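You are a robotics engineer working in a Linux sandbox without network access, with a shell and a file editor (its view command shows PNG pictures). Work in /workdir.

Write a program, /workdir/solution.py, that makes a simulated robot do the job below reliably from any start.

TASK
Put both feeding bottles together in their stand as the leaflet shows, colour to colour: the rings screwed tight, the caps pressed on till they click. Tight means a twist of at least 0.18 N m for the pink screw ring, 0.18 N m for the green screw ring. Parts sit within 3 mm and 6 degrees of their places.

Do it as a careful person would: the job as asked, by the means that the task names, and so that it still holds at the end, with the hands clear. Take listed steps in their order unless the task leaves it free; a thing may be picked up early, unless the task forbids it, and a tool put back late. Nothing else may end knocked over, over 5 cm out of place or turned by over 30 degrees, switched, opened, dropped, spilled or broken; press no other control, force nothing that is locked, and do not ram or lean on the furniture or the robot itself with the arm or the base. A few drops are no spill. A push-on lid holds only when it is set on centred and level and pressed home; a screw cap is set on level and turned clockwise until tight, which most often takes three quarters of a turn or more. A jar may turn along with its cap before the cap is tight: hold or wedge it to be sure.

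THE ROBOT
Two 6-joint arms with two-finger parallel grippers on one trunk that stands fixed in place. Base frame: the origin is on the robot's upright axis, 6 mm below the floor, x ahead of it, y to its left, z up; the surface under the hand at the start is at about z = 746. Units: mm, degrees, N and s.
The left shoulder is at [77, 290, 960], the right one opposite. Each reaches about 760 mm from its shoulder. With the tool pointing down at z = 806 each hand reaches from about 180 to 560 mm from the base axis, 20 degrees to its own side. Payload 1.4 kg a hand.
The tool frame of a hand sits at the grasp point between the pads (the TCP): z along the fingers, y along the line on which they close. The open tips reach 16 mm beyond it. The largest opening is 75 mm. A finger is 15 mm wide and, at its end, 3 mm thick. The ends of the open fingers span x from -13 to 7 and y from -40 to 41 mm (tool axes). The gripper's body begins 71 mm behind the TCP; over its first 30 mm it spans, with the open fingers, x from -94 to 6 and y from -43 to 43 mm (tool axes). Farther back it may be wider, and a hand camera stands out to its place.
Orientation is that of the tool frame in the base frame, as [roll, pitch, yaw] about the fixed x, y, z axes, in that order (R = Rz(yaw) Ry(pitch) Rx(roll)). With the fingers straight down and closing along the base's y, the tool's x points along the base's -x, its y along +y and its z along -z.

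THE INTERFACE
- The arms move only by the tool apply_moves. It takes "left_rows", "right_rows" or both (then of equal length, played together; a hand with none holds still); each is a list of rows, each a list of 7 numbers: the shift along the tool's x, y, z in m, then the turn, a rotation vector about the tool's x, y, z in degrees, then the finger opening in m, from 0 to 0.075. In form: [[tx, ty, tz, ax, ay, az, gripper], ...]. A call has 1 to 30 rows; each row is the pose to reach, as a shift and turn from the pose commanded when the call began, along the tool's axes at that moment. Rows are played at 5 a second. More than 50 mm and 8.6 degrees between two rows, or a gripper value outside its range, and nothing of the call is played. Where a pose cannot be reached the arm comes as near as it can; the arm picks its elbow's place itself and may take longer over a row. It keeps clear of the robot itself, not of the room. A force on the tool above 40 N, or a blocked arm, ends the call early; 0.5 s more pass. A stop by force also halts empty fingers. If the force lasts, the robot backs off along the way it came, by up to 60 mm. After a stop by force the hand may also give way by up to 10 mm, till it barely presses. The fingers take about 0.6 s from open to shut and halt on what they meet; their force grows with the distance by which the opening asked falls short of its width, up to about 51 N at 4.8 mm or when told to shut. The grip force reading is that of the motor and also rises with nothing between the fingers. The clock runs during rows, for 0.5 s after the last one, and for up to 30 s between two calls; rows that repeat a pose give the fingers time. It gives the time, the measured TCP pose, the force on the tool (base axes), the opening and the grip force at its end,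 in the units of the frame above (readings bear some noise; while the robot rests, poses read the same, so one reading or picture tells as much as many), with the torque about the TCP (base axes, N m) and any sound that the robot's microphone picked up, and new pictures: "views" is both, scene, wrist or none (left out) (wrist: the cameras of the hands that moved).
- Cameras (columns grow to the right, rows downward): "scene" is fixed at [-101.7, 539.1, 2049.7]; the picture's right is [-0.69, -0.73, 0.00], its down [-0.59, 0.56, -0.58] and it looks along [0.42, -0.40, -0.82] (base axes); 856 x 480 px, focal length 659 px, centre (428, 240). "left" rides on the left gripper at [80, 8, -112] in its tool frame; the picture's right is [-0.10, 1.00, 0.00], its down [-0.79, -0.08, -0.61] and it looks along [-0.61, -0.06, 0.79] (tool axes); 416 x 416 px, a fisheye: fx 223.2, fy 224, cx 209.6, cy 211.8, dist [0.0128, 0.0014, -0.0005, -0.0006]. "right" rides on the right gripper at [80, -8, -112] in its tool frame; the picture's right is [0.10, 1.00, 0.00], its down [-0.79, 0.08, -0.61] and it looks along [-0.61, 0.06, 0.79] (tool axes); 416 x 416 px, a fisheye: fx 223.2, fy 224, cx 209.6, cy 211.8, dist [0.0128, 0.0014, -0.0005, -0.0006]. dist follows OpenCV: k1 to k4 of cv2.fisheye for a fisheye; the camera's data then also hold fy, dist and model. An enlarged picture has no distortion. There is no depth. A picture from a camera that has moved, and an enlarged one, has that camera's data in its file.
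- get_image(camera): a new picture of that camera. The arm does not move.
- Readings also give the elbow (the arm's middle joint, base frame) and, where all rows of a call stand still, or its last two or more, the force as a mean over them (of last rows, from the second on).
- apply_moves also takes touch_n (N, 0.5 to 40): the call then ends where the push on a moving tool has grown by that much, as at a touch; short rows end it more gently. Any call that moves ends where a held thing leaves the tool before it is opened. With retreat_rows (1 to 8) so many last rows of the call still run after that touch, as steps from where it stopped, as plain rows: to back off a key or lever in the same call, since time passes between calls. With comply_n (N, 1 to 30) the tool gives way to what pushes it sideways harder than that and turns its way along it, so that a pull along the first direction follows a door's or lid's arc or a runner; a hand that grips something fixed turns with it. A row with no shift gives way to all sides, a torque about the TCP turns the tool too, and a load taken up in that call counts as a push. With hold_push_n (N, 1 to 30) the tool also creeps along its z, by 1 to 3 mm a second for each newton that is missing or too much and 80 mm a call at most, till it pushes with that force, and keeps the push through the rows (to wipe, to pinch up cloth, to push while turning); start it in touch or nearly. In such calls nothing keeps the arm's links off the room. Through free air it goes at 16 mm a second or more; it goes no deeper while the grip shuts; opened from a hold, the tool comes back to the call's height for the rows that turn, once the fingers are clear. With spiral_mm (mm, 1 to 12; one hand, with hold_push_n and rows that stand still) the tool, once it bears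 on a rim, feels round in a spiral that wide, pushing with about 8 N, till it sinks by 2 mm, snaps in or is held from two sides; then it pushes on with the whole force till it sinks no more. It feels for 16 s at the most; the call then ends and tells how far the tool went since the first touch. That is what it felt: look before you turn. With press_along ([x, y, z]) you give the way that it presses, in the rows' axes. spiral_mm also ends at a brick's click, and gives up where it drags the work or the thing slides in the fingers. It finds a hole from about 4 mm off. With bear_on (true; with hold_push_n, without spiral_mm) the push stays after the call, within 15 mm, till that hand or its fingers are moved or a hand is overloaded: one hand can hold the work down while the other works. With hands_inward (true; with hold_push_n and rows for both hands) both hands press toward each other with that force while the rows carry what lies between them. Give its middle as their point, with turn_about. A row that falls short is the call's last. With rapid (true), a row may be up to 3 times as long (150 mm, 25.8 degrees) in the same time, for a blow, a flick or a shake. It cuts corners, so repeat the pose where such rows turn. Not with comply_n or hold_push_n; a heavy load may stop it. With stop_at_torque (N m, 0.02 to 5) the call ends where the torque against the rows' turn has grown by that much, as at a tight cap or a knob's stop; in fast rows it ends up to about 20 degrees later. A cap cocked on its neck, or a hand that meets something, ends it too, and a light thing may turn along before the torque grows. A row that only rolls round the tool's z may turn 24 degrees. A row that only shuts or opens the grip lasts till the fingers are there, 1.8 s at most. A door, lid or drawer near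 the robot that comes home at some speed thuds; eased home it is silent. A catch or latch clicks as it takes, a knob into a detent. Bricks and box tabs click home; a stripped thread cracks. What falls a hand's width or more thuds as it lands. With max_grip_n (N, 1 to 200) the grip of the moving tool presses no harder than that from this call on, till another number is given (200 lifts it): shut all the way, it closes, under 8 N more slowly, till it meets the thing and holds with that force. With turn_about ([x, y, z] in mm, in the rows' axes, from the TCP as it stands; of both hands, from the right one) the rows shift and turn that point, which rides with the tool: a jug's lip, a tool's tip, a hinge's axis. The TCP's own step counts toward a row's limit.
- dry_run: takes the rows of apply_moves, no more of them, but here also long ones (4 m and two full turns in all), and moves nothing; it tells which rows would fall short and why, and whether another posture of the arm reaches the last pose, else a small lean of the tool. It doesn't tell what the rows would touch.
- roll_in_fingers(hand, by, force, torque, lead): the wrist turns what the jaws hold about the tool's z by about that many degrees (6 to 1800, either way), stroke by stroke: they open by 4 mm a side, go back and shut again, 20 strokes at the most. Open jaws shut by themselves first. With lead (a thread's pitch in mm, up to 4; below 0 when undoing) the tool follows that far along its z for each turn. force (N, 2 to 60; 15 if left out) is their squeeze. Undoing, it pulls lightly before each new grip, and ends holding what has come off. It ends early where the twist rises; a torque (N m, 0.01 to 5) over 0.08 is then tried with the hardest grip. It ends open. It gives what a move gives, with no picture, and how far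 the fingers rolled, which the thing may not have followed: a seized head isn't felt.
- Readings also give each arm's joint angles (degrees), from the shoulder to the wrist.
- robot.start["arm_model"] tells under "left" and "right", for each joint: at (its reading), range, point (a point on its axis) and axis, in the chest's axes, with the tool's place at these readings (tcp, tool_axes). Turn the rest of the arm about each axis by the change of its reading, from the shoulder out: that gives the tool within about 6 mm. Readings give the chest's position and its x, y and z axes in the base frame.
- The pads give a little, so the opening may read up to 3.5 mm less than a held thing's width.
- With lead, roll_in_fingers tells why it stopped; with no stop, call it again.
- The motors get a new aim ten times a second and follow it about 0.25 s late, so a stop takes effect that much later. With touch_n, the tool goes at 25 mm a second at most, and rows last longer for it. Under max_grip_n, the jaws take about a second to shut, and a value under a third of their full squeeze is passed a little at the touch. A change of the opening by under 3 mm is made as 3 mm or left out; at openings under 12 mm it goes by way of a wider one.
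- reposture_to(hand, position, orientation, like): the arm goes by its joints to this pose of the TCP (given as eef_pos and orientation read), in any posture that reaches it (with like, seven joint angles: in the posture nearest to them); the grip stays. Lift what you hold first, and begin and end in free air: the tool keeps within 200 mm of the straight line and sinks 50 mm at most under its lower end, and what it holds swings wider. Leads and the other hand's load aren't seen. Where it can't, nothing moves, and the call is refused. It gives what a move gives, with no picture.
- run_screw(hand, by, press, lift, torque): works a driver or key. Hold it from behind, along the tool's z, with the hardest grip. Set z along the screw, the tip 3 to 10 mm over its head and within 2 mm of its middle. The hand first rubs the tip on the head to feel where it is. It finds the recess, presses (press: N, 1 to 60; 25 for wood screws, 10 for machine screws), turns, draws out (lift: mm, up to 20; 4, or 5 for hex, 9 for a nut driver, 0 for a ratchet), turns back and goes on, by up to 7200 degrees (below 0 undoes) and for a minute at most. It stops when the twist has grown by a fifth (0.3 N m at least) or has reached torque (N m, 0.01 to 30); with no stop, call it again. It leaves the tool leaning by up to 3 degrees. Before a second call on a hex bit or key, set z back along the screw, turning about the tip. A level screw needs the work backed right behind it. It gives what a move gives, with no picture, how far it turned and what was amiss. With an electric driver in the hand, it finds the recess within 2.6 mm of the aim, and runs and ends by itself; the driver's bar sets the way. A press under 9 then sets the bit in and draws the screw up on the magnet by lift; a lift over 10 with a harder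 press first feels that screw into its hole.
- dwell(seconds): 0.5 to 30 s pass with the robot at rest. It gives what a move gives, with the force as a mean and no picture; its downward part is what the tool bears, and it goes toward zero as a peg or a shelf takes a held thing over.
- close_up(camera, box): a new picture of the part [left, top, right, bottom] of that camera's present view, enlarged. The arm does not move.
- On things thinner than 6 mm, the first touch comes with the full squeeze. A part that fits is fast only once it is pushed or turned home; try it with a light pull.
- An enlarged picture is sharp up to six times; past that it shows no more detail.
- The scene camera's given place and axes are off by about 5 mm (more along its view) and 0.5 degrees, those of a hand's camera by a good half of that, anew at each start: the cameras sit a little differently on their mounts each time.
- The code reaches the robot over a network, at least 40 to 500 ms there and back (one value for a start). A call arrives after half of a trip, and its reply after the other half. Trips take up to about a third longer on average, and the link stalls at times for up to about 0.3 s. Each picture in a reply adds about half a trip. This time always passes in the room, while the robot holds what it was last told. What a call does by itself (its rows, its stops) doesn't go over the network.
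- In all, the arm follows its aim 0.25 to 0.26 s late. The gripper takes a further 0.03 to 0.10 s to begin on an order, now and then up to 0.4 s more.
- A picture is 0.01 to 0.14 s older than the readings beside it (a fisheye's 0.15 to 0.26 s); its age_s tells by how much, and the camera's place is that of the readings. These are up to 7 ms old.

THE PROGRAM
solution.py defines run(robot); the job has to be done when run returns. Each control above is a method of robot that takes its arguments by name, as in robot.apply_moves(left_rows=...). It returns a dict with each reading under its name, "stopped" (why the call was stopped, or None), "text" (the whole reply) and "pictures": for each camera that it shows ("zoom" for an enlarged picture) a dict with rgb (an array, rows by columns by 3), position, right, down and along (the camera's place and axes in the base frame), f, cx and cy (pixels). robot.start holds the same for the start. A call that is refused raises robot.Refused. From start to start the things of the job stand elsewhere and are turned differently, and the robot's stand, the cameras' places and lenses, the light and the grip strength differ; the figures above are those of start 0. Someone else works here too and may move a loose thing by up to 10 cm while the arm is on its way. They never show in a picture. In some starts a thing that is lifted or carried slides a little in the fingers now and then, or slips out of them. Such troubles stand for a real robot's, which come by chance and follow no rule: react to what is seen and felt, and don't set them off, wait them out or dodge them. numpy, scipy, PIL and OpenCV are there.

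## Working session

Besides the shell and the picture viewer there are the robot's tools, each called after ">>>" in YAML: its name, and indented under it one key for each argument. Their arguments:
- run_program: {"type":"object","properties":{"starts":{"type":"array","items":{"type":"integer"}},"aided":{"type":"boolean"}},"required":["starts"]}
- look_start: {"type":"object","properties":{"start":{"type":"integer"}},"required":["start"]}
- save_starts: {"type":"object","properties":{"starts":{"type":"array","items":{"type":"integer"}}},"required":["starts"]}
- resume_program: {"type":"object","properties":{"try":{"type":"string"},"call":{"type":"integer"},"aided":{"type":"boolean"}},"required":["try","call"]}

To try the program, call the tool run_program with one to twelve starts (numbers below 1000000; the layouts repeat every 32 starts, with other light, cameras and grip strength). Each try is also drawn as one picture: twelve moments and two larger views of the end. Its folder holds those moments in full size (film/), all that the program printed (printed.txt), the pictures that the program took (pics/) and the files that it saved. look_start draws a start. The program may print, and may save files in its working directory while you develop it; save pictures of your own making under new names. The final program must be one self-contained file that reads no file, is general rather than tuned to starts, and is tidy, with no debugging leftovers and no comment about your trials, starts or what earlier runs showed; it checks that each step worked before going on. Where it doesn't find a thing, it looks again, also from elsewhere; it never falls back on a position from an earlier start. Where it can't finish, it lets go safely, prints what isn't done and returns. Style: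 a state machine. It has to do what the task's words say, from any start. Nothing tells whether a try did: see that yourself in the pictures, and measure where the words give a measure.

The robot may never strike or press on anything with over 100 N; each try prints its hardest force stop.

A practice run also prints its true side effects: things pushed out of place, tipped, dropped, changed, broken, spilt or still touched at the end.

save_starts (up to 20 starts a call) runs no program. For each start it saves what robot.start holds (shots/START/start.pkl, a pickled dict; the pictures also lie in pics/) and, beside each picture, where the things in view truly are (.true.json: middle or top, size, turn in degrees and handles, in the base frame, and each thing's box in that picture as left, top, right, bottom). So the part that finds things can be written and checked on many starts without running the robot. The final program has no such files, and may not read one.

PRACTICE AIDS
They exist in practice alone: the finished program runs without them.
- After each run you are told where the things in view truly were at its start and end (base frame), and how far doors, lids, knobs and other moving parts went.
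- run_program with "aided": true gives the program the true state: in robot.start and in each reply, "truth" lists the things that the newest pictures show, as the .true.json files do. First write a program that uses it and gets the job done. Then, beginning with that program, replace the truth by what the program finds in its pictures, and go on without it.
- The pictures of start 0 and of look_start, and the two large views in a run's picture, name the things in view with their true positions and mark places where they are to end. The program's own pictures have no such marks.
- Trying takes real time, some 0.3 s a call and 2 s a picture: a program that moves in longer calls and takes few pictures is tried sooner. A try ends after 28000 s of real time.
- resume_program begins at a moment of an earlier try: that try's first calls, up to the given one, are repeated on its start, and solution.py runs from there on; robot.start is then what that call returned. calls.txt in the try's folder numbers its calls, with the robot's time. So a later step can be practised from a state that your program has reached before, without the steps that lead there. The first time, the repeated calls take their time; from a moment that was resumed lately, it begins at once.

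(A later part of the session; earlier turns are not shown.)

```bash
cd /workdir; cat src/80_planner.py
```

```text
# ---------------------------------------------------------------- planning

RISE, CLEAR = 60, 45
SPIN_STEP = 10
SPINS = spin(Z, np.arange(0, 360, SPIN_STEP))


def grips_at(height, angles):
    """Tool poses in a part's frame: the pads on its axis at that height, the fingers at these angles to the axis."""
    return shift(height * Z) @ spin(Y, 180 - np.asarray(angles)) @ shift(-PAD)


FOOT_GRIP = grips_at(16, 90) @ shift(19 * Z)


def runs_of(good):
    """For each spin, how far the tool can go on clockwise through good ones."""
    later = np.stack([np.roll(good, count, axis=-1) for count in range(len(SPINS))])
    return SPIN_STEP * (np.cumprod(later, axis=0).sum(axis=0) - 1)


def for_strokes(costs):
    """The costs of spins as the beginnings of screwing strokes."""
    runs = runs_of(costs < costs.min(axis=-1, keepdims=True) + 5)
    return np.where(runs > 0, 0.8 * costs.min(axis=-1, keepdims=True) + 0.2 * costs + 600 / np.maximum(runs, 1), np.inf)


@dataclass
class Move:
    """An arm takes a thing with a grip (the tool's pose in its frame), for a support or for a rest on the table."""
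    cost: float
    arm: Arm
    thing: Thing
    grip: np.ndarray
    support: Thing = None
    rest: np.ndarray = None
    drags: np.ndarray = None  # how the shut hand goes on from its grip, where it only rolls or shoves the thing


class Planner:
    """Chooses grips, places and ways that the arms can reach with room to spare."""
    LIMIT_MARGINS = np.array([3, 3, 4, 4, 4, 4])
    LIMIT_SCALES = np.array([8, 8, 12, 8, 8, 8])
    LEAST_GAP, TRAVEL_GAP = 3, 28
    REGRIP_COST, CLEARING_COST, DAZZLE_COST = 5, 10, 20
    TIPPED = 104  # the tilt from which a thing that stood on its head falls on its side
    FARTHEST = 680  # how far ahead a thing may be shoved
    SIGHT_LINE = np.linspace((76, 0, -92), (58, 0, -40), 3)

    def __init__(self, world):
        self.world = world
        self.random = np.random.default_rng(0)
        self.spots = np.zeros((0, 3))
        self.daring = 0

    @property
    def handicaps(self):
        """For each arm, what it costs on top to do fine work by its camera."""
        return np.array([[self.DAZZLE_COST * arm.dazzled] for arm in self.world.arms])

    def note_table(self):
        """The table surely reaches between the things on it. The nearest of them may be close to its edge."""
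        seen = [thing.pose[:2, 3] for thing in self.world.things
                if thing.state == LOOSE and thing is not self.world.leaflet]
        if len(seen) > 2 and not len(self.spots):
            sides = np.vstack([ConvexHull(seen).equations, (-1, 0, np.min(seen, axis=0)[0] + 50)])
            grid = np.mgrid[150:800:20, -700:700:20, 1:2].reshape(3, -1).T
            self.spots = grid[(grid @ sides.T).max(axis=1) < 0] * [1, 1, 0]

    def strain(self, arm, tools, opening, away, ignored=(), laden=False, least=LEAST_GAP):
        """The cost of coming straight to each tool pose from that far away; infinite where it can't be done."""
        costs = np.full(tools.shape[:-2], np.inf)
        usable = tools[..., 2, 2] < 0.3
        tools, away = tools[usable], np.broadcast_to(away, usable.shape + (3,))[usable]
        angles = arm.angles_for(shift(np.array([0, 0.25, 0.6, 1])[:, None, None] * away) @ tools)
        leeway = arm.leeway(angles).min(axis=0) - self.LIMIT_MARGINS
        reached = leeway.min(axis=1) > 0
        usable[usable] = reached
        if reached.any():
            gaps = self.world.gaps(arm, angles[:, reached].reshape(-1, 6), opening, ignored, laden)
            gaps = gaps.reshape(len(angles), reached.sum(), -1).min(axis=0) - least
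            tilts = np.degrees(np.arccos(np.minimum(-tools[reached, 2, 2], 1)))
            sight = self.world.room(apply(tools[reached], self.SIGHT_LINE), ignored).min(axis=1)
            total = (4 * np.exp(-leeway[reached] / self.LIMIT_SCALES).sum(axis=1) + 8 * np.exp(-gaps / 4).sum(axis=1)
                     + 3 * np.exp(-np.maximum(sight, 0) / 8) + ((tilts - 15) / 35) ** 2)
            costs[usable] = np.where(gaps.min(axis=1) > 0, total, np.inf)
        return costs

    def _options(self, thing, frame, grips, away, ignored):
        """For each arm, grip and spin about its axis, the cost of handling a thing at a pose."""
        tools = frame @ SPINS @ grips[:, None]
        uneven = tools[..., 2, 1] ** 2 / (0.01 if abs(frame[2, 2]) < 0.5 else 0.1)
        costs = np.full((len(self.world.arms), *uneven.shape), np.inf)
        for cost, arm in zip(costs, self.world.arms):
            cost[uneven < 15] = self.strain(arm, tools[uneven < 15], thing.part.opening, away,
                                            [*ignored, *self.world.arms])
        return costs + uneven

    def _grips(self, thing):
        """The ways to hold a thing in which nothing but the pads touches it, and their costs."""
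        grips, costs = [], []
        for rank, height in enumerate(thing.part.holds):
            tools = grips_at(height, np.arange(-175, 180, 10) if thing.pose[2, 2] < 0.9 else np.arange(-40, 75, 5))
            balls = hand_balls(1, 2 * thing.shape.radius_at(height))
            gaps = np.min([member.shape.distance(apply(inverse(member.pose) @ thing.pose @ tools, balls[:, :3]))
                           - balls[:, 3] for member in thing.family], axis=0)
            free = (gaps[:, :ON_FINGERS].min(axis=1) > -2.5) & (gaps[:, ON_FINGERS:].min(axis=1) > 4)
            end_on = norm(apply(tools, CAMERA_BALLS[:1, :3])[:, 0, :2], axis=1) < 55
            grips, costs = [*grips, *tools[free]], [*costs, *(3 * rank + 8 * end_on[free])]
        return np.array(grips), np.array(costs)

    def rests(self, thing, as_it_is=False):
        """Some free poses on the table for a thing, in which it keeps still or else just keeps its tilt."""
        tilts = [tilt for tilt in thing.shape.rests if tilt < 180]
        if as_it_is:
            tilts = [angle_between(thing.pose[:3, 2], Z)]
        elif abs(thing.pose[2, 2]) > 0.9:
            tilts = tilts[:1] if thing.pose[2, 2] > 0 else [self.TIPPED]
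        if not len(self.spots):
            return np.zeros((0, 4, 4))
        spots = self.random.choice(self.spots, 1500) + self.world.table.height * Z
        poses = np.array([resting(thing.shape, tilt, 0) for tilt in tilts])
        frames = shift(spots) @ spin(Z, self.random.uniform(0, 360, len(spots))) @ self.random.choice(poses, len(spots))
        room = self.world.room(apply(frames, thing.shape.skin), thing.family).min(axis=1)
        return frames[room > 26][:40 if tilts == [0] else 150]

    def _takes(self, thing, grips):
        """For each arm and grip, the best tool pose in the thing's frame for taking it where it is, and its cost.

        Where that is hard, more spins are tried, and a thin stem is taken askew: the fingers turn it as they shut.
        """
        pads = shift(apply(grips, PAD[None])[:, 0])
        thin = np.array([thing.shape.radius_at(height) < 8 for height in pads[:, 2, 3]])
        best = np.full((len(self.world.arms), len(grips)), np.inf)
        takes, phase, skews = np.broadcast_to(grips, best.shape + (4, 4)), 0, np.zeros(len(grips))
        for _ in range(30):
            varied = spin(Z, phase) @ pads @ spin(X, skews) @ np.linalg.inv(pads) @ grips
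            costs = (self._options(thing, thing.pose, varied, self.way_up(thing), self.world.foreseen)
                     + (skews[:, None] / 25) ** 2)
            takes = np.where((costs.min(axis=2) < best)[..., None, None], SPINS[costs.argmin(axis=2)] @ varied, takes)
            best = np.minimum(best, costs.min(axis=2))
            if best.min() < 6:
                break
            phase, skews = self.random.uniform(0, SPIN_STEP), thin * self.random.uniform(-55, 55)
        return takes, best + self.daring * self.random.random(best.shape)

    def transfer(self, thing, support, direct=True, may_clear=True):
        """The first move on the cheapest way of a thing to its support, which may lead by rests on the table."""
        grips, grip_costs = self._grips(thing)
        takes, start = self._takes(thing, grips)
        if may_clear and (clearing := self._clearing(thing, start.min())):
            return clearing
        if np.isinf(start).all():
            means = [self._shoving, self._rolling] if abs(thing.pose[2, 2]) < 0.5 else [self._shoving]
            return min((plan(thing, arm) for plan in means for arm in self.world.arms), key=lambda move: move.cost)
        end = self._options(thing, thing.seat_on(support), grips, max(RISE, thing.part.hover) * Z, thing.family)
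        end = (for_strokes(end) if thing.kind == "ring" else end).min(axis=2) + grip_costs + self.handicaps
        end[:, apply(grips, PAD[None])[:, 0, 2] < thing.part.guide] = np.inf
        onward, rests = end[None], []
        if not direct or (start + end).min() > start.min() + end.min() + self.REGRIP_COST:
            rests = self.rests(thing)
            stops = np.reshape([self._options(thing, rest, grips, RISE * Z, thing.family).min(axis=2)
                                for rest in rests], (-1, *end.shape))
            for _ in range(3):
                values = (stops + onward.min(axis=0)).min(axis=(1, 2), keepdims=True) + self.REGRIP_COST
                onward = np.concatenate([end[None], stops + grip_costs + values])
        totals = start + onward
        totals[0] += 0 if direct else np.inf
        stop, arm, grip = np.unravel_index(np.argmin(totals), totals.shape)
        place = (None, rests[stop - 1]) if stop else (support, None)
        return Move(totals.min(), self.world.arms[arm], thing, takes[arm, grip], *place)

    def _take_cost(self, thing, ignored):
        return self._options(thing, thing.pose, self._grips(thing)[0], self.way_up(thing), ignored).min()

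    def _bottles_in_place(self):
        return [Thing(bottle.kind, bottle.colour, bottle.seat_on(self.world.stand)) for bottle in self.world.bottles]

    def _clearing(self, thing, cost):
        """A move that puts aside a loose part that makes a thing so costly to take, or None."""
        world = self.world
        for other in world.parts[len(world.bottles):]:
            near = other is not thing and other.state == LOOSE and norm(other.middle - thing.middle) < 150
            if (near and cost > self.CLEARING_COST
                    and cost > self.CLEARING_COST + self._take_cost(thing, [other, *world.foreseen])
                    and cost > self.REGRIP_COST + self._take_cost(other, world.foreseen)):
                bottle = self._bottles_in_place()[other.colour == "green"]
                move = self.transfer(other, bottle, direct=False, may_clear=False)
                if move.cost < np.inf:
                    return move
        return None

    def _shoves(self, thing):
        """Level shifts that give a thing more room and leave it within reach, and their costs."""
        shoves = self.random.uniform(30, 70, (120, 1)) * spin(Z, np.arange(0, 360, 3))[:, :3, 0]
        passed = apply(thing.pose, thing.shape.skin) + np.linspace(0, shoves, 6)[:, :, None]
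        room, ends = self.world.room(passed, thing.family).min(axis=2), (thing.middle + shoves) * [1, 1, 0]
        useful = ((room.min(axis=0) > room[0] - 1) & (np.minimum(room[-1], 60) > room[0] + 5)
                  & (ends[:, 0] < self.FARTHEST))
        costs = (40 * np.exp(-room[-1] / 30) + 30 * np.exp((ends[:, 0] - self.FARTHEST) / 100)
                 + cdist(ends, self.spots).min(axis=1) / 10)
        return shoves[useful], costs[useful]

    def _shoving(self, thing, arm):
        """The move in which the tips of the shut fingers push a thing out of a tight spot."""
        (shoves, costs), skin, count = self._shoves(thing), apply(thing.pose, thing.shape.skin), 8000
        if not len(shoves):
            return Move(np.inf, arm, thing, None)
        chosen = self.random.integers(len(shoves), size=count)
        ways = unit(shoves[chosen])
        run_ups = ways * (((thing.middle - skin) @ ways.T).max(axis=0)[:, None] + 14)
        swings, tilts, rolls = self.random.uniform((0, 5, 0), (360, 65, 360), (count, 3)).T
        tools = (shift(np.r_[thing.middle[:2], skin[:, 2].min() + 9] - run_ups)
                 @ spin(Z, swings) @ spin(Y, 180 - tilts) @ spin(Z, rolls) @ shift(-FINGERTIP * Z))
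        drags, ignored = run_ups + shoves[chosen], [*self.world.arms, *self.world.foreseen]
        costs = (costs[chosen] + self.strain(arm, tools, 0, self.way_up(thing), ignored)
                 + self.strain(arm, tools, 0, drags, [thing, *ignored])
                 + self.strain(arm, shift(drags) @ tools, 0, self.way_up(thing), [thing, *ignored]))
        best = np.argmin(costs)
        return Move(costs[best], arm, thing, inverse(thing.pose) @ tools[best], drags=drags[[best]])

    def _rolling(self, thing, arm):
        """The move that lays the flat of the shut fingers on a lying thing and rolls its head toward the arm."""
        def on_flat(across, back):
            return np.c_[across, sides * (5 - back / 4), FINGERTIP - back]

        def is_flat(across, back, margin):
            return (margin - back < across) & (across < 4 - margin) & (back > 4 + margin)

        height, axis, count = thing.part.holds[0], thing.pose[:3, 2] * [1, 1, 0], 24000
        top = apply(thing.pose, height * Z) + thing.shape.radius_at(height) * Z
        outward = top - arm.shoulder[:3, 3]
        way = unit(-np.cross(axis, Z) * np.sign(np.cross(axis, Z) @ outward) - 0.2 * axis)
        tilts, swings, across, back, lengths = self.random.uniform((62, -45, -45, 4, 6), (74, 45, 4, 45, 35),
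                                                                   (count, 5)).T
        sides = self.random.choice((1, -1), count)
        frames = shift(top) @ spin(Z, heading(outward) + swings) @ spin(Y, 180 - tilts) @ spin(Z, 90 * sides)
        slides = lengths[:, None] * (way @ frames[:, :3, :3])
        first, last = (across, back), (across - slides[:, 0], back + slides[:, 2])
        tools = frames @ shift(-on_flat(*first))
        drags = (frames @ shift(-on_flat(*last)) - tools)[:, :3, 3] + np.outer(lengths, way)
        tools, drags, lengths = (values[is_flat(*first, 0) & is_flat(*last, 6)] for values in (tools, drags, lengths))
        run_offs = self.random.choice((20, 6), len(lengths))
        drags = np.array([drags, drags + np.outer(run_offs, way) + 14 * Z])
        ignored = [thing, *self.world.arms, *self.world.foreseen]
        costs = (600 / lengths + (20 - run_offs) * 2
                 + sum(self.strain(arm, tools, 0, away, ignored) for away in (RISE * Z, *drags)))
        costs += 100 * (self.world.room(apply(thing.pose, thing.shape.skin) + 20 * way, ignored).min() < 0)
        best = np.argmin(costs)
        return Move(costs[best], arm, thing, inverse(thing.pose) @ tools[best], drags=drags[:, best])

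    def rescue(self):
        """A move that brings a part out from where the bottles in their stand would shut it off, if there is one."""
        world, bottles = self.world, self._bottles_in_place()
        world.foreseen = bottles + [Thing("teat", "amber", raised(bottle.pose, PARTS["teat"].seat))
                                    for bottle in bottles]
        moves = []
        for thing in world.parts[len(bottles):]:
            if thing.state == LOOSE and not moves:
                now, later = self._take_cost(thing, world.foreseen), self._take_cost(thing, world.bottles)
                if later >= now + self.REGRIP_COST:
                    move = self.transfer(thing, bottles[thing.colour == "green"], direct=False)
                    moves = [move] if move.cost < np.inf else []
        world.foreseen = []
        return moves

    def regrip(self, rider, to_screw):
        """The move that takes hold of a part on its bottle."""
        grips, grip_costs = self._grips(rider)
        costs = self._options(rider, rider.pose, grips, self.way_up(rider), ())
        costs = ((for_strokes(costs) if to_screw else costs)
                 + (grip_costs + self.handicaps + self.daring * self.random.random(costs.shape[:2]))[..., None])
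        arm, grip, turned = np.unravel_index(np.argmin(costs), costs.shape)
        return Move(costs.min(), self.world.arms[arm], rider, SPINS[turned] @ grips[grip], rider.carrier)

    def placing(self, arm, frames, final):
        """Which of some poses is best for the load of an arm, and the best spin about its axis there."""
        thing, grips, index = arm.load, inverse(arm.hold)[None], self.world.arms.index(arm)
        rise = max(RISE, thing.part.hover) if final else RISE
        costs = np.reshape([self._options(thing, frame, grips, rise * Z, thing.family)[index]
                            for frame in frames], (-1, len(SPINS)))
        if np.isinf(costs).all():
            raise Trouble(f"the {thing} cannot be put down as it is held")
        if final and thing.kind == "ring":
            costs = np.minimum(for_strokes(costs), costs + 99)
        choice, turned = np.unravel_index(np.argmin(costs), costs.shape)
        return frames[choice], SPINS[turned]

    def stroke(self, arm, frame, step):
        """Sets of joint angles that turn the tool clockwise about the axis of a frame, as far as it goes well."""
        def turned(angles):
            return frame @ spin(Z, -angles) @ inverse(frame) @ arm.tool

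        costs = self.strain(arm, turned(np.arange(10, 250, 5)), arm.opening, CLEAR * Z,
                            [*arm.load.family, *self.world.arms])
        reach = 5 + 5 * np.cumprod(costs < costs.min() + 7).sum()
        return arm.angles_for(turned(np.arange(0, reach + 1, step)))

    def meeting(self, arm):
        """A pose for the bottle that an arm holds by its ring, and a grip on its foot for the other arm."""
        holder, count, level = self.world.other(arm), 200, self.world.table.height
        ignored = [*arm.load.family, *self.world.arms]
        frames = (shift(self.random.uniform((300, -220, level + 50), (580, 220, level + 220), (count, 3)))
                  @ spin(X, self.random.uniform(-35, 35, count))
                  @ spin(Y, self.random.uniform(-25, 25, count)))[:, None] @ SPINS
        tools, clamps = frames @ inverse(arm.hold), frames @ FOOT_GRIP
        turning = self.strain(arm, tools, arm.opening, 0, ignored, laden=True, least=self.TRAVEL_GAP)
        holding = self.strain(holder, clamps, WIDE_OPEN, -RISE * clamps[..., :3, 2], ignored, least=self.TRAVEL_GAP)
        starts = for_strokes(turning)
        totals = starts.min(axis=1) + holding.min(axis=1) + (frames[:, 0, 2, 3] - level) / 150
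        for i in np.argsort(totals)[:np.isfinite(totals).sum()]:
            start, side = np.argmin(starts[i]), np.argmin(holding[i])
            centres, radii = arm.balls(arm.angles_for(tools[i, np.isfinite(turning[i])]), arm.opening)
            others, sizes = holder.balls(holder.angles_for(clamps[i, side]), WIDE_OPEN)
            gaps = (norm(centres[:, :, None] - others, axis=3) - sizes).min(axis=(0, 2)) - radii
            if gaps[:ON_FINGERS].min() > 8 and gaps[ON_FINGERS:].min() > 24:
                return frames[i, start], inverse(frames[i, start]) @ clamps[i, side]
        raise Trouble("there is no room for the hands to meet")

    def lookout(self, arm, mount, point):
        """Joint angles, different each time, at which the camera of an arm sees a point beyond the fingers."""
        angles = self.random.uniform((-80, -15, -45, -80, -40, -100), (80, 60, 30, -12, 40, 100), (400, 6))
        angles = angles[self.world.gaps(arm, angles, WIDE_OPEN).min(axis=1) > self.TRAVEL_GAP]
        tools = arm.base @ tool_frame(angles)
        cameras = tools @ mount
        sights = point - cameras[:, :3, 3]
        scores = (unit(sights) * (cameras @ spin(X, 20))[:, :3, 2]).sum(axis=1) - abs(norm(sights, axis=1) - 300) / 1000
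        return angles[np.argmax(scores - 9 * (tools[:, 2, 3] < self.world.table.height + 190))]

    def way_up(self, thing):
        """The straight lift that frees a thing; close to the robot's shelf it slants away from that."""
        height = max(RISE, thing.part.hover) if thing.middle[2] > self.world.table.height + 66 else RISE
        return np.array([np.clip(215 - thing.middle[0], 0, 60), 0, height])

    def route(self, arm, goal):
        """Sets of joint angles by way of which an arm gets to a goal with room to spare."""
        for share in (1, 0.8, 0.6, 0.4):
            path = self._path(arm, goal, share * self.TRAVEL_GAP)
            if path is not None:
                return path
        raise Trouble(f"there is no free way for the {arm.name} arm")

    def _path(self, arm, goal, gap):
        """The shortest way by random postures that keeps a gap from everything, or None."""
        ends = np.array([arm.angles, goal])

        def room(angles):
            return self.world.gaps(arm, angles, max(arm.opening, arm.gap), laden=bool(arm.load)).min(axis=1)

        def roomy(angles):
            wanted = (at_ends - 3 + 0.12 * cdist(angles * arm.SWEEP, ends * arm.SWEEP)).min(axis=1)
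            return room(angles) > np.minimum(wanted, gap)

        at_ends = room(ends)
        shares = np.clip(self.random.uniform(-0.5, 1.5, (300, 1)), 0, 1)
        nodes = (ends[0] + shares * (ends[1] - ends[0])
                 + self.random.normal(size=(300, 6)) * self.random.uniform(1, 6, (300, 1)) ** 2)
        nodes = np.vstack([ends, nodes[roomy(nodes) & (arm.leeway(nodes) > self.LIMIT_MARGINS).all(axis=1)]])
        lengths, clear = cdist(nodes * arm.SWEEP, nodes * arm.SWEEP) + 40, set()
        for _ in range(600):
            before, path = dijkstra(lengths, indices=0, return_predecessors=True)[1], [1]
            while path[0] > 0:
                path.insert(0, before[path[0]])
            if path[0] < 0:
                break
            for leg in sorted(set(itertools.pairwise(path)) - clear):
                if roomy(np.linspace(nodes[leg[0]], nodes[leg[1]], int(lengths[leg] / 14))).all():
                    clear.add(leg)
                else:
                    lengths[leg] = np.inf
            if clear.issuperset(itertools.pairwise(path)):
                return nodes[path[1:]]
        return None
```

```bash
cd /workdir; cat src/20_shapes.py src/50_arm.py
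```

```text
# ---------------------------------------------------------------- shapes of the parts

PAINT, GLASS, HOLLOW = "paint", "glass", "hollow"


@dataclass
class Outline:
    """Points on the edges of a shape, the edges' directions, and the ways out of the shape."""
    points: np.ndarray
    tangents: np.ndarray
    outward: np.ndarray
    colours: np.ndarray

    def part(self, keep):
        return Outline(self.points[keep], self.tangents[keep], self.outward[keep], self.colours[keep])

    @staticmethod
    def joined(pieces):
        points, tangents, outward, colours = zip(*pieces)
        names = np.repeat(colours, [len(p) for p in points])
        return Outline(np.vstack(points), np.vstack(tangents), np.vstack(outward), names)


class Lathe:
    """A solid of revolution, given as corners (radius, height, kind of the face that follows)."""
    CELL, BORDER = 0.25, 20

    def __init__(self, *corners, rests):
        self.profile = np.array([c[:2] for c in corners], float)
        self.faces = [c[2] if len(c) > 2 else PAINT for c in corners[:-1]]
        self.rests = rests
        self.radius, self.height = self.profile.max(axis=0)
        self.middle = np.array([0, 0, self.height / 2])
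        self.size = np.hypot(self.radius, self.height / 2)
        rims = np.array([circle(r, z, 16) for r, z in self.profile])
        self.corners = rims.reshape(-1, 3)
        self.pieces = np.concatenate([rims[:-1], rims[1:]], axis=1)
        self.painted = self.pieces[np.array(self.faces) == PAINT]
        cells = np.int32(np.round((self.profile + [0, self.BORDER]) / self.CELL))
        section = cv2.fillPoly(np.zeros(cells.max(axis=0)[::-1] + int(self.BORDER / self.CELL), np.uint8), [cells], 1)
        self.distances = np.float32(self.CELL * (distance_transform_edt(1 - section) - distance_transform_edt(section)))

    def distance(self, points):
        """How far points lie outside the solid; below zero inside it."""
        spots = np.stack([points[..., 2] + self.BORDER, np.hypot(points[..., 0], points[..., 1])]) / self.CELL + 0.5
        row, column = (np.clip(spot, 0, count - 1) for spot, count in zip(spots, self.distances.shape))
        near = self.distances[row.astype(int), column.astype(int)]
        return np.copysign(np.hypot(near, self.CELL * np.hypot(spots[0] - row, spots[1] - column)), near)

    def radius_at(self, height):
        inside = self.distances[int(round((height + self.BORDER) / self.CELL))] < 0
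        return self.CELL * np.flatnonzero(inside).max()

    @cached_property
    def skin(self):
        """Points spread over the surface."""
        heights = np.linspace(0.5, self.height - 0.5, int(self.height / 11) + 2)
        return np.vstack([circle(self.radius_at(z), z, int(self.radius_at(z) / 4) + 2) for z in heights])

    def outline(self, eye, colour, spacing):
        """The edges that show from the point eye."""
        radii, heights = self.profile.T
        ways = unit(np.diff(self.profile, axis=0))
        normals = np.c_[ways[:, 1], -ways[:, 0]]
        distance, bearing = np.hypot(eye[0], eye[1]), np.arctan2(eye[1], eye[0])
        pieces = []

        def spun(vector, angles):
            vector = np.broadcast_to(vector, (len(angles), 2))
            return np.stack([vector[:, 0] * np.cos(angles), vector[:, 0] * np.sin(angles), vector[:, 1]], axis=1)

        def faces_eye(i, angles):
            return (normals[i, 0] * (distance * np.cos(angles - bearing) - radii[i])
                    + normals[i, 1] * (eye[2] - heights[i]) > 0)

        def gleams(i):
            return normals[i, 1] > 0.95 and 0 < eye[2] - heights[i] < 0.4 * distance

        for i in range(1, len(radii) - 1):
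            before, after = self.faces[i - 1], self.faces[i]
            angles = np.arange(0, 2 * np.pi, min(spacing / radii[i], 0.5))
            first, second = faces_eye(i - 1, angles), faces_eye(i, angles)
            if before == after == HOLLOW or ways[i] @ normals[i - 1] > 0.01:
                continue
            if after == HOLLOW:
                shown, outward, name = first, ways[i - 1], "any"
            elif before == HOLLOW:
                shown, outward, name = second, -ways[i], "any"
            elif before != after:
                shown, outward, name = first & second, ways[i - 1] if before == PAINT else -ways[i], colour
            else:
                shown, outward = first != second, normals[i - 1] + normals[i]
                name = colour if after == PAINT and not gleams(i) else "any"
            angles = angles[shown]
            pieces.append((spun(self.profile[i], angles), spun([1, 0], angles + np.pi / 2),
                           spun(outward, angles), name))
        for i in np.flatnonzero(normals[:, 0] > 0.01):
            cosine = (radii[i] - normals[i, 1] * (eye[2] - heights[i]) / normals[i, 0]) / max(distance, 1e-6)
            for angle in bearing + np.arccos(cosine) * np.array([1, -1]) if abs(cosine) < 1 else ():
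                start, end = spun(self.profile[i:i + 2], [angle, angle])
                count = int(norm(np.cross(end - start, unit(eye - start))) / spacing)
                along, angles = start + np.outer((np.arange(count) + 0.5) / count, end - start), np.full(count, angle)
                pieces.append((along, spun(ways[i], angles), spun(normals[i], angles),
                               colour if self.faces[i] == PAINT else "any"))
        edges = Outline.joined(pieces)
        steps = np.arange(1.5, max(self.height, 50), 2.0)[:, None] * unit(eye - edges.points)[:, None]
        covered = self.distance(edges.points[:, None] + steps).min(axis=1) < -0.4
        if GLASS not in self.faces:
            covered |= (self.distance(edges.points[:, None] - steps).min(axis=1) < -0.4) & (edges.colours != "any")
        return edges.part(~covered)


class Squashed:
    """A soft shape that the fingers have narrowed along its y axis."""

    def __init__(self, shape, share):
        self.shape, self.factors = shape, np.array([1, share, 1])
        self.middle, self.size = shape.middle, shape.size

    def outline(self, eye, colour, spacing):
        edges = self.shape.outline(eye / self.factors, colour, spacing)
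        return Outline(edges.points * self.factors, edges.tangents * self.factors, edges.outward, edges.colours)


class Convex:
    """The convex solid round some corners."""
    rests = (0,)

    def __init__(self, corners):
        self.corners = np.array(corners, float)
        self.hull = ConvexHull(self.corners)
        self.planes = np.unique(np.round(self.hull.equations, 4), axis=0)
        self.middle = (self.corners.min(axis=0) + self.corners.max(axis=0)) / 2
        self.size = norm(self.corners - self.middle, axis=1).max()
        self.pieces = self.painted = self.corners[None]

    def distance(self, points):
        return (points @ self.planes[:, :3].T + self.planes[:, 3]).max(axis=-1)

    def border(self, eye):
        """The ends of the edges that bound the solid as seen from the point eye."""
        facing = self.hull.equations @ np.r_[eye, 1] > 0
        return [self.corners[np.delete(self.hull.simplices[i], k)]
                for i in np.flatnonzero(facing) for k in range(3) if not facing[self.hull.neighbors[i, k]]]

    def outline(self, eye, colour, spacing):
        border, pieces = self.border(eye), []
        for start, end in border:
            count = int(norm(end - start) / spacing) + 1
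            points = start + np.outer((np.arange(count) + 0.5) / count, end - start)
            pieces.append((points, np.tile(unit(end - start), (count, 1)),
                           unit(points - np.mean(border, axis=(0, 1))), colour))
        return Outline.joined(pieces)


class LeafletShape(Convex):
    """A board that leans back along its x axis. Only its lower part shows against the table."""
    HALF_WIDTH, DEPTH, TOP = 210, 193, np.array([142, 0, 265])

    def __init__(self):
        super().__init__([point + side * self.HALF_WIDTH * Y
                          for point in (0 * X, self.DEPTH * X, self.TOP) for side in (1, -1)])

    def border(self, eye):
        left, right = self.HALF_WIDTH * Y, -self.HALF_WIDTH * Y
        return [(left, right), (left, left + 0.4 * self.TOP), (right, right + 0.4 * self.TOP)]


class StandShape(Convex):
    """The wooden stand: its x axis runs from the pink hole to the green one."""
    HOLES = {"pink": -52 * X, "green": 52 * X}
    MARK_RADII = (29.5, 37.0)
    RADIUS, HEIGHT = 47.0, 36.0

    def __init__(self):
        super().__init__(np.vstack([circle(self.RADIUS, z, 16) + hole
                                    for hole in self.HOLES.values() for z in (0, self.HEIGHT)]))

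    def outline(self, eye, colour, spacing):
        pieces = []
        for (name, hole), (radius, way) in itertools.product(self.HOLES.items(), zip(self.MARK_RADII, (-1, 1))):
            radial = circle(1, 0, max(12, int(6.3 * radius / spacing)))
            pieces.append((hole + radius * radial + self.HEIGHT * Z, np.cross(Z, radial), way * radial, name))
        return Outline.joined(pieces)


def box(*spans):
    return Convex(list(itertools.product(*spans)))


# The rests are the tilts of a part's axis at which it can stand or lie on the table.
SHAPES = {
    "stand": StandShape(),
    "leaflet": LeafletShape(),
    "block": box((-60, 60), (-28, 28), (0, 36)),
    "bottle": Lathe((0, 0, GLASS), (23.5, 0, GLASS), (26, 2.5, GLASS), (26.15, 60, PAINT), (26.15, 92, GLASS),
                    (26, 98, GLASS), (23.7, 104, GLASS), (17.5, 111, GLASS), (18, 114, GLASS), (18, 126, GLASS),
                    (15.8, 126, HOLLOW), (15.8, 110, HOLLOW), (0, 110), rests=(0, 90, 180)),
    "tube": Lathe((0, 0), (3.8, 0), (5, 2), (5, 80), (14.6, 92), (15, 98), (18, 98), (18, 104), (9.5, 104),
                  (9.2, 108.7), (7.5, 112), (5.3, 112, HOLLOW), (5.3, 106, HOLLOW), (0, 106), rests=(82.3,)),
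    "tube's head": Lathe((0, 98), (18, 98), (18, 104), (9.5, 104), (9.2, 108.7), (7.5, 112),
                         (5.3, 112, HOLLOW), (5.3, 106, HOLLOW), (0, 106), rests=()),
    "teat": Lathe((0, 0), (18, 0), (18, 2.6), (13.7, 2.6), (13.2, 13.5), (12.6, 15.5), (10.5, 20.9), (5.9, 26.7),
                  (5.5, 30.6), (6, 34.9), (4.5, 38.8), (0, 40), rests=(0, 110.4)),
    "ring": Lathe((19, 20.5, HOLLOW), (19, 0), (24.4, 0), (24.4, 16.2), (22, 16.2), (22, 21.8), (20.8, 23.5),
                  (14, 23.5, HOLLOW), (14, 20.5, HOLLOW), (19, 20.5), rests=(0, 90, 180)),
    "cap": Lathe((0, 0), (25, 0), (25, 28.4), (22.6, 40.3), (17.2, 48.9), (0, 50), rests=(0, 90, 101.4, 180)),
}


def bearing_of(frame, tilt):
    """Which way a shape points that rests at that tilt."""
    return heading(frame[:3, 2 if tilt % 180 else 0])


def end_for_end(shape, frame):
    """The pose of a shape that is turned over, with its colour in the same place."""
    return frame @ about(shape.painted.mean(axis=(0, 1)), 180 * X)


def resting(shape, tilt, bearing):
    """The pose of a shape that rests on the plane z = 0 with its middle over the origin."""
    frame = spin(Z, bearing) @ spin(Y, tilt)
    return shift(-np.r_[apply(frame, shape.middle)[:2], apply(frame, shape.corners)[:, 2].min()]) @ frame


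# ---------------------------------------------------------------- moving an arm

class Trouble(Exception):
    """A step did not work as planned."""


class Arm(ArmModel):
    """Moves a soft arm with friction: each joint is commanded ahead of where it is to be."""
    # How far each joint trails its command (degrees): by dry friction, and by friction and droop per N m of weight.
    DRY_FRICTION = np.array([0.43, 0.37, 0.6, 1.17, 0.98, 0.82])
    LOAD_FRICTION = np.array([0, 0.128, 0.066, 0.15, 0.6, 0])
    DROOP = np.array([0, 0.026, 0.04, 0.2, 0.2, 0])
    STIFFNESS = np.radians([80, 80, 80, 10, 10, 10])
    SWEEP = np.array([7.0, 7.0, 6.0, 4.5, 4.0, 3.5])
    ERROR_WEIGHTS = np.array([1, 1, 0.45, 0.5, 0.5, 0.3])
    STICTION = np.array([[0.08, 0.35, 0.1, 0.3, 0.08, 0.05], [0.07, 0.05, -0.15, 0, 0.1, 0.05]])

    def __init__(self, name, body):
        super().__init__(name)
        self.body = body
        self.stiction = self.STICTION.copy()
        self.read(body.robot.start)
        self.command, self.gap, self.in_step = self.readings, WIDE_OPEN, True
        self.width, self.way_out = 0.0, None

    def read(self, reply):
        joints = reply[f"{self.name}_joint angles"]
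        readings = np.array([-self.side * joints[0], joints[1], joints[3] - 90, joints[4] - 90,
                             self.side * (joints[5] - 90), self.side * joints[6]])
        rotation = Rotation.from_euler("xyz", reply[f"{self.name}_orientation"], degrees=True).as_matrix()
        miss = step_between(self.shoulder @ tool_frame(readings), pose(rotation, reply[f"{self.name}_eef_pos"]))
        slopes = jacobian(readings)
        readings = readings + np.linalg.solve(slopes.T @ slopes + 2 * np.eye(6), slopes.T @ miss)
        self.ways = np.clip(self.ways + (readings - self.readings) / 0.12, -1, 1)
        self.readings, self.torques, self.reply = readings, weight_torques(readings), reply
        self.opening = reply[f"{self.name}_grip_width"]
        self.wrench = np.r_[reply[f"{self.name}_wrist_force"], reply[f"{self.name}_torque"]]
        self.nudge(0)

    def play(self, commands, rest=1, **options):
        """Plays joint commands as rows, in as many calls as it takes."""
        steps = []
        for start, end in itertools.pairwise([self.command, *np.clip(commands, LOWEST, HIGHEST)]):
            step = step_between(tool_frame(start), tool_frame(end))
            steps.extend(np.linspace(start, end, int(max(norm(step[:3]) / 45, norm(step[3:]) / 8)) + 2)[1:])
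        steps += steps[-1:] * rest
        while steps:
            moves = inverse(tool_frame(self.command)) @ tool_frame(np.array(steps[:30]))
            rows = [np.r_[move[:3, 3] / 1000, turn_of(move), self.gap / 1000].tolist() for move in moves]
            rows = list(itertools.takewhile(lambda row: norm(row[3:6]) < 165, rows))
            reply = self.body.call("apply_moves", **{f"{self.name}_rows": rows}, **options)
            self.command, steps = steps[len(rows) - 1], steps[len(rows):]
            if reply["stopped"]:
                for arm in self.body.arms:
                    arm.command = arm.readings
                raise Trouble(reply["stopped"])
            if "out of reach" in reply["text"]:
                self.command, self.in_step = self.readings, False
                raise Trouble(f"the {self.name} arm fell short")

    def get_in_step(self):
        """Makes the commanded pose known again after rows that fell short."""
        if not self.in_step:
            try:
                self.body.call("reposture_to", hand=self.name, position=self.reply[f"{self.name}_eef_pos"],
                               orientation=self.reply[f"{self.name}_orientation"],
                               like=self.reply[f"{self.name}_joint angles"])
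            except Trouble:
                return
            self.command, self.in_step = self.readings, True

    def lag(self, readings):
        """How far ahead each joint has to be commanded to bear its weight, and how much more to get it moving."""
        torques = weight_torques(readings)
        return -self.DROOP * torques, self.DRY_FRICTION + self.LOAD_FRICTION * abs(torques)

    def follow(self, path, push=0.0, **options):
        """Goes through true joint angles, one set a row, while the tool pushes down with that force."""
        ways, commands = np.zeros(6), []
        for start, end in itertools.pairwise([self.readings] + [self.readings_for(angles) for angles in path]):
            ways += np.minimum(abs(end - start) / 0.1, 1) * (np.sign(end - start) - ways)
            droop, friction = self.lag(end)
            pushing = joint_torques(end + self.errors[self.OFFSETS], np.r_[-push * Z, 0, 0, 0]) / self.STIFFNESS
            commands.append(end + droop + ways * friction + pushing)
        self.play(commands, **options)

    def travel(self, waypoints, pace=30):
        """Goes by way of sets of true joint angles, gently at both ends."""
        points, self.stiction = np.array([self.angles, *waypoints]), (self.stiction + self.STICTION) / 2
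        lengths = np.r_[0, np.cumsum(norm(np.diff(points, axis=0) * self.SWEEP, axis=1))]
        count = int(lengths[-1] / pace) + 3
        gone = np.cumsum(np.minimum(np.minimum(np.arange(count), np.arange(count)[::-1]) + 0.7, 3))
        self.follow(np.array([np.interp(gone / gone[-1] * lengths[-1], lengths, joint)
                              for joint in points.T]).T, rest=2)

    def line(self, *targets, pace=12):
        """Takes the tool straight from pose to pose, by about pace mm a row."""
        path = []
        for start, end in itertools.pairwise([self.tool, *targets]):
            step = step_between(start, end)
            count = int(max(norm(step[:3]) / pace, norm(step[3:]) / 4)) + 2
            path += [nudged(start, step * share) for share in np.linspace(0, 1, count)[1:]]
        self.follow(self.angles_for(np.array(path)), rest=2)

    def settle(self, target, tolerance=1.0, point=np.zeros(3), tries=10):
        """Jogs the joints that help most till the tool, judged at a point in its frame, is at the target."""
        goal, joints, misses = self.angles_for(target), np.arange(6), []
        for _ in range(tries):
            slopes = self.ERROR_WEIGHTS[:, None] * (lever(self.tool[:3, :3] @ point) @ jacobian(self.angles))
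            error, effects = slopes @ (goal - self.angles), (slopes ** 2).sum(axis=0)
            misses.append(norm(error))
            if misses[-1] < tolerance or (len(misses) > 4 and np.ptp(misses[-4:]) < 0.1 * misses[-1]):
                return
            jogs, before, (droop, friction) = [], self.readings, self.lag(self.readings)
            for chosen in list(itertools.product((0, 1), repeat=6))[1:]:
                used = slopes * chosen
                jog = np.linalg.solve(used.T @ used + np.diag(0.02 * effects), used.T @ error)
                jogs.append((norm(used @ jog - error) ** 2
                             + effects * chosen @ (0.02 * jog ** 2 + (0.05 * friction) ** 2), jog))
            jog = min(jogs, key=lambda option: option[0])[1]
            ways, rising = np.sign(jog), np.int32(jog > 0)
            calm = before + droop + jog + 0.3 * ways * friction
            peak = before + droop + jog + ways * (friction + self.stiction[rising, joints])
            self.play([calm, peak, peak, calm], rest=0)
            learnt = self.stiction[rising, joints] + 0.7 * ways * (jog - self.readings + before)
            self.stiction[rising, joints] = np.clip(learnt, -0.7 * friction, friction)
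            tolerance *= 1.06

    def relax(self):
        """Stops pushing on whatever the tool touches."""
        for _ in range(3):
            droop, friction = self.lag(self.readings)
            if np.any(abs(self.command - self.readings - droop) > 0.7 * friction):
                self.play(np.linspace(self.command, self.readings + droop, 3)[1:], rest=0)

    def shut(self, force):
        self.gap = 0.0
        self.play([self.command], max_grip_n=force)
        self.width = self.opening

    def holds(self):
        """Whether the fingers are still about as far apart as when they shut on something."""
        return self.gap == 0 and self.opening > max(0.5 * self.width, 3)

    def take(self, thing):
        """Makes a thing the load; the pads have centred it and brought its axis into their plane."""
        hold = inverse(self.tool) @ thing.pose
        axis = unit(hold[:3, 2] * [1, 0, 1])
        origin = apply(about(PAD, swing(hold[:3, 2], axis)), hold[:3, 3])
        self.load, self.hold = thing, pose(np.c_[np.cross(Y, axis), Y, axis], origin * [1, 0, 1])
        thing.become(HELD)
        self.nudge(0)

    def open(self, gap):
        self.relax()
        self.gap, self.load = gap, None
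        self.play([self.command], rest=0)

    def back_out(self):
        """Goes back the way it came to something."""
        way_out, self.way_out = self.way_out, None
        if way_out is not None:
            self.line(way_out)


class Body:
    """The robot with its two arms."""

    def __init__(self, robot):
        self.robot = robot
        self.arms = [Arm(name, self) for name in SIDES]
        self.sounds = []

    def call(self, control, **arguments):
        try:
            reply = getattr(self.robot, control)(**arguments)
        except self.robot.Refused as refusal:
            raise Trouble(f"{control} was refused: {refusal}") from refusal
        if "left_eef_pos" in reply:
            for arm in self.arms:
                arm.read(reply)
        self.sounds += [line for line in reply["text"].splitlines() if line.startswith("heard")]
        return reply
```

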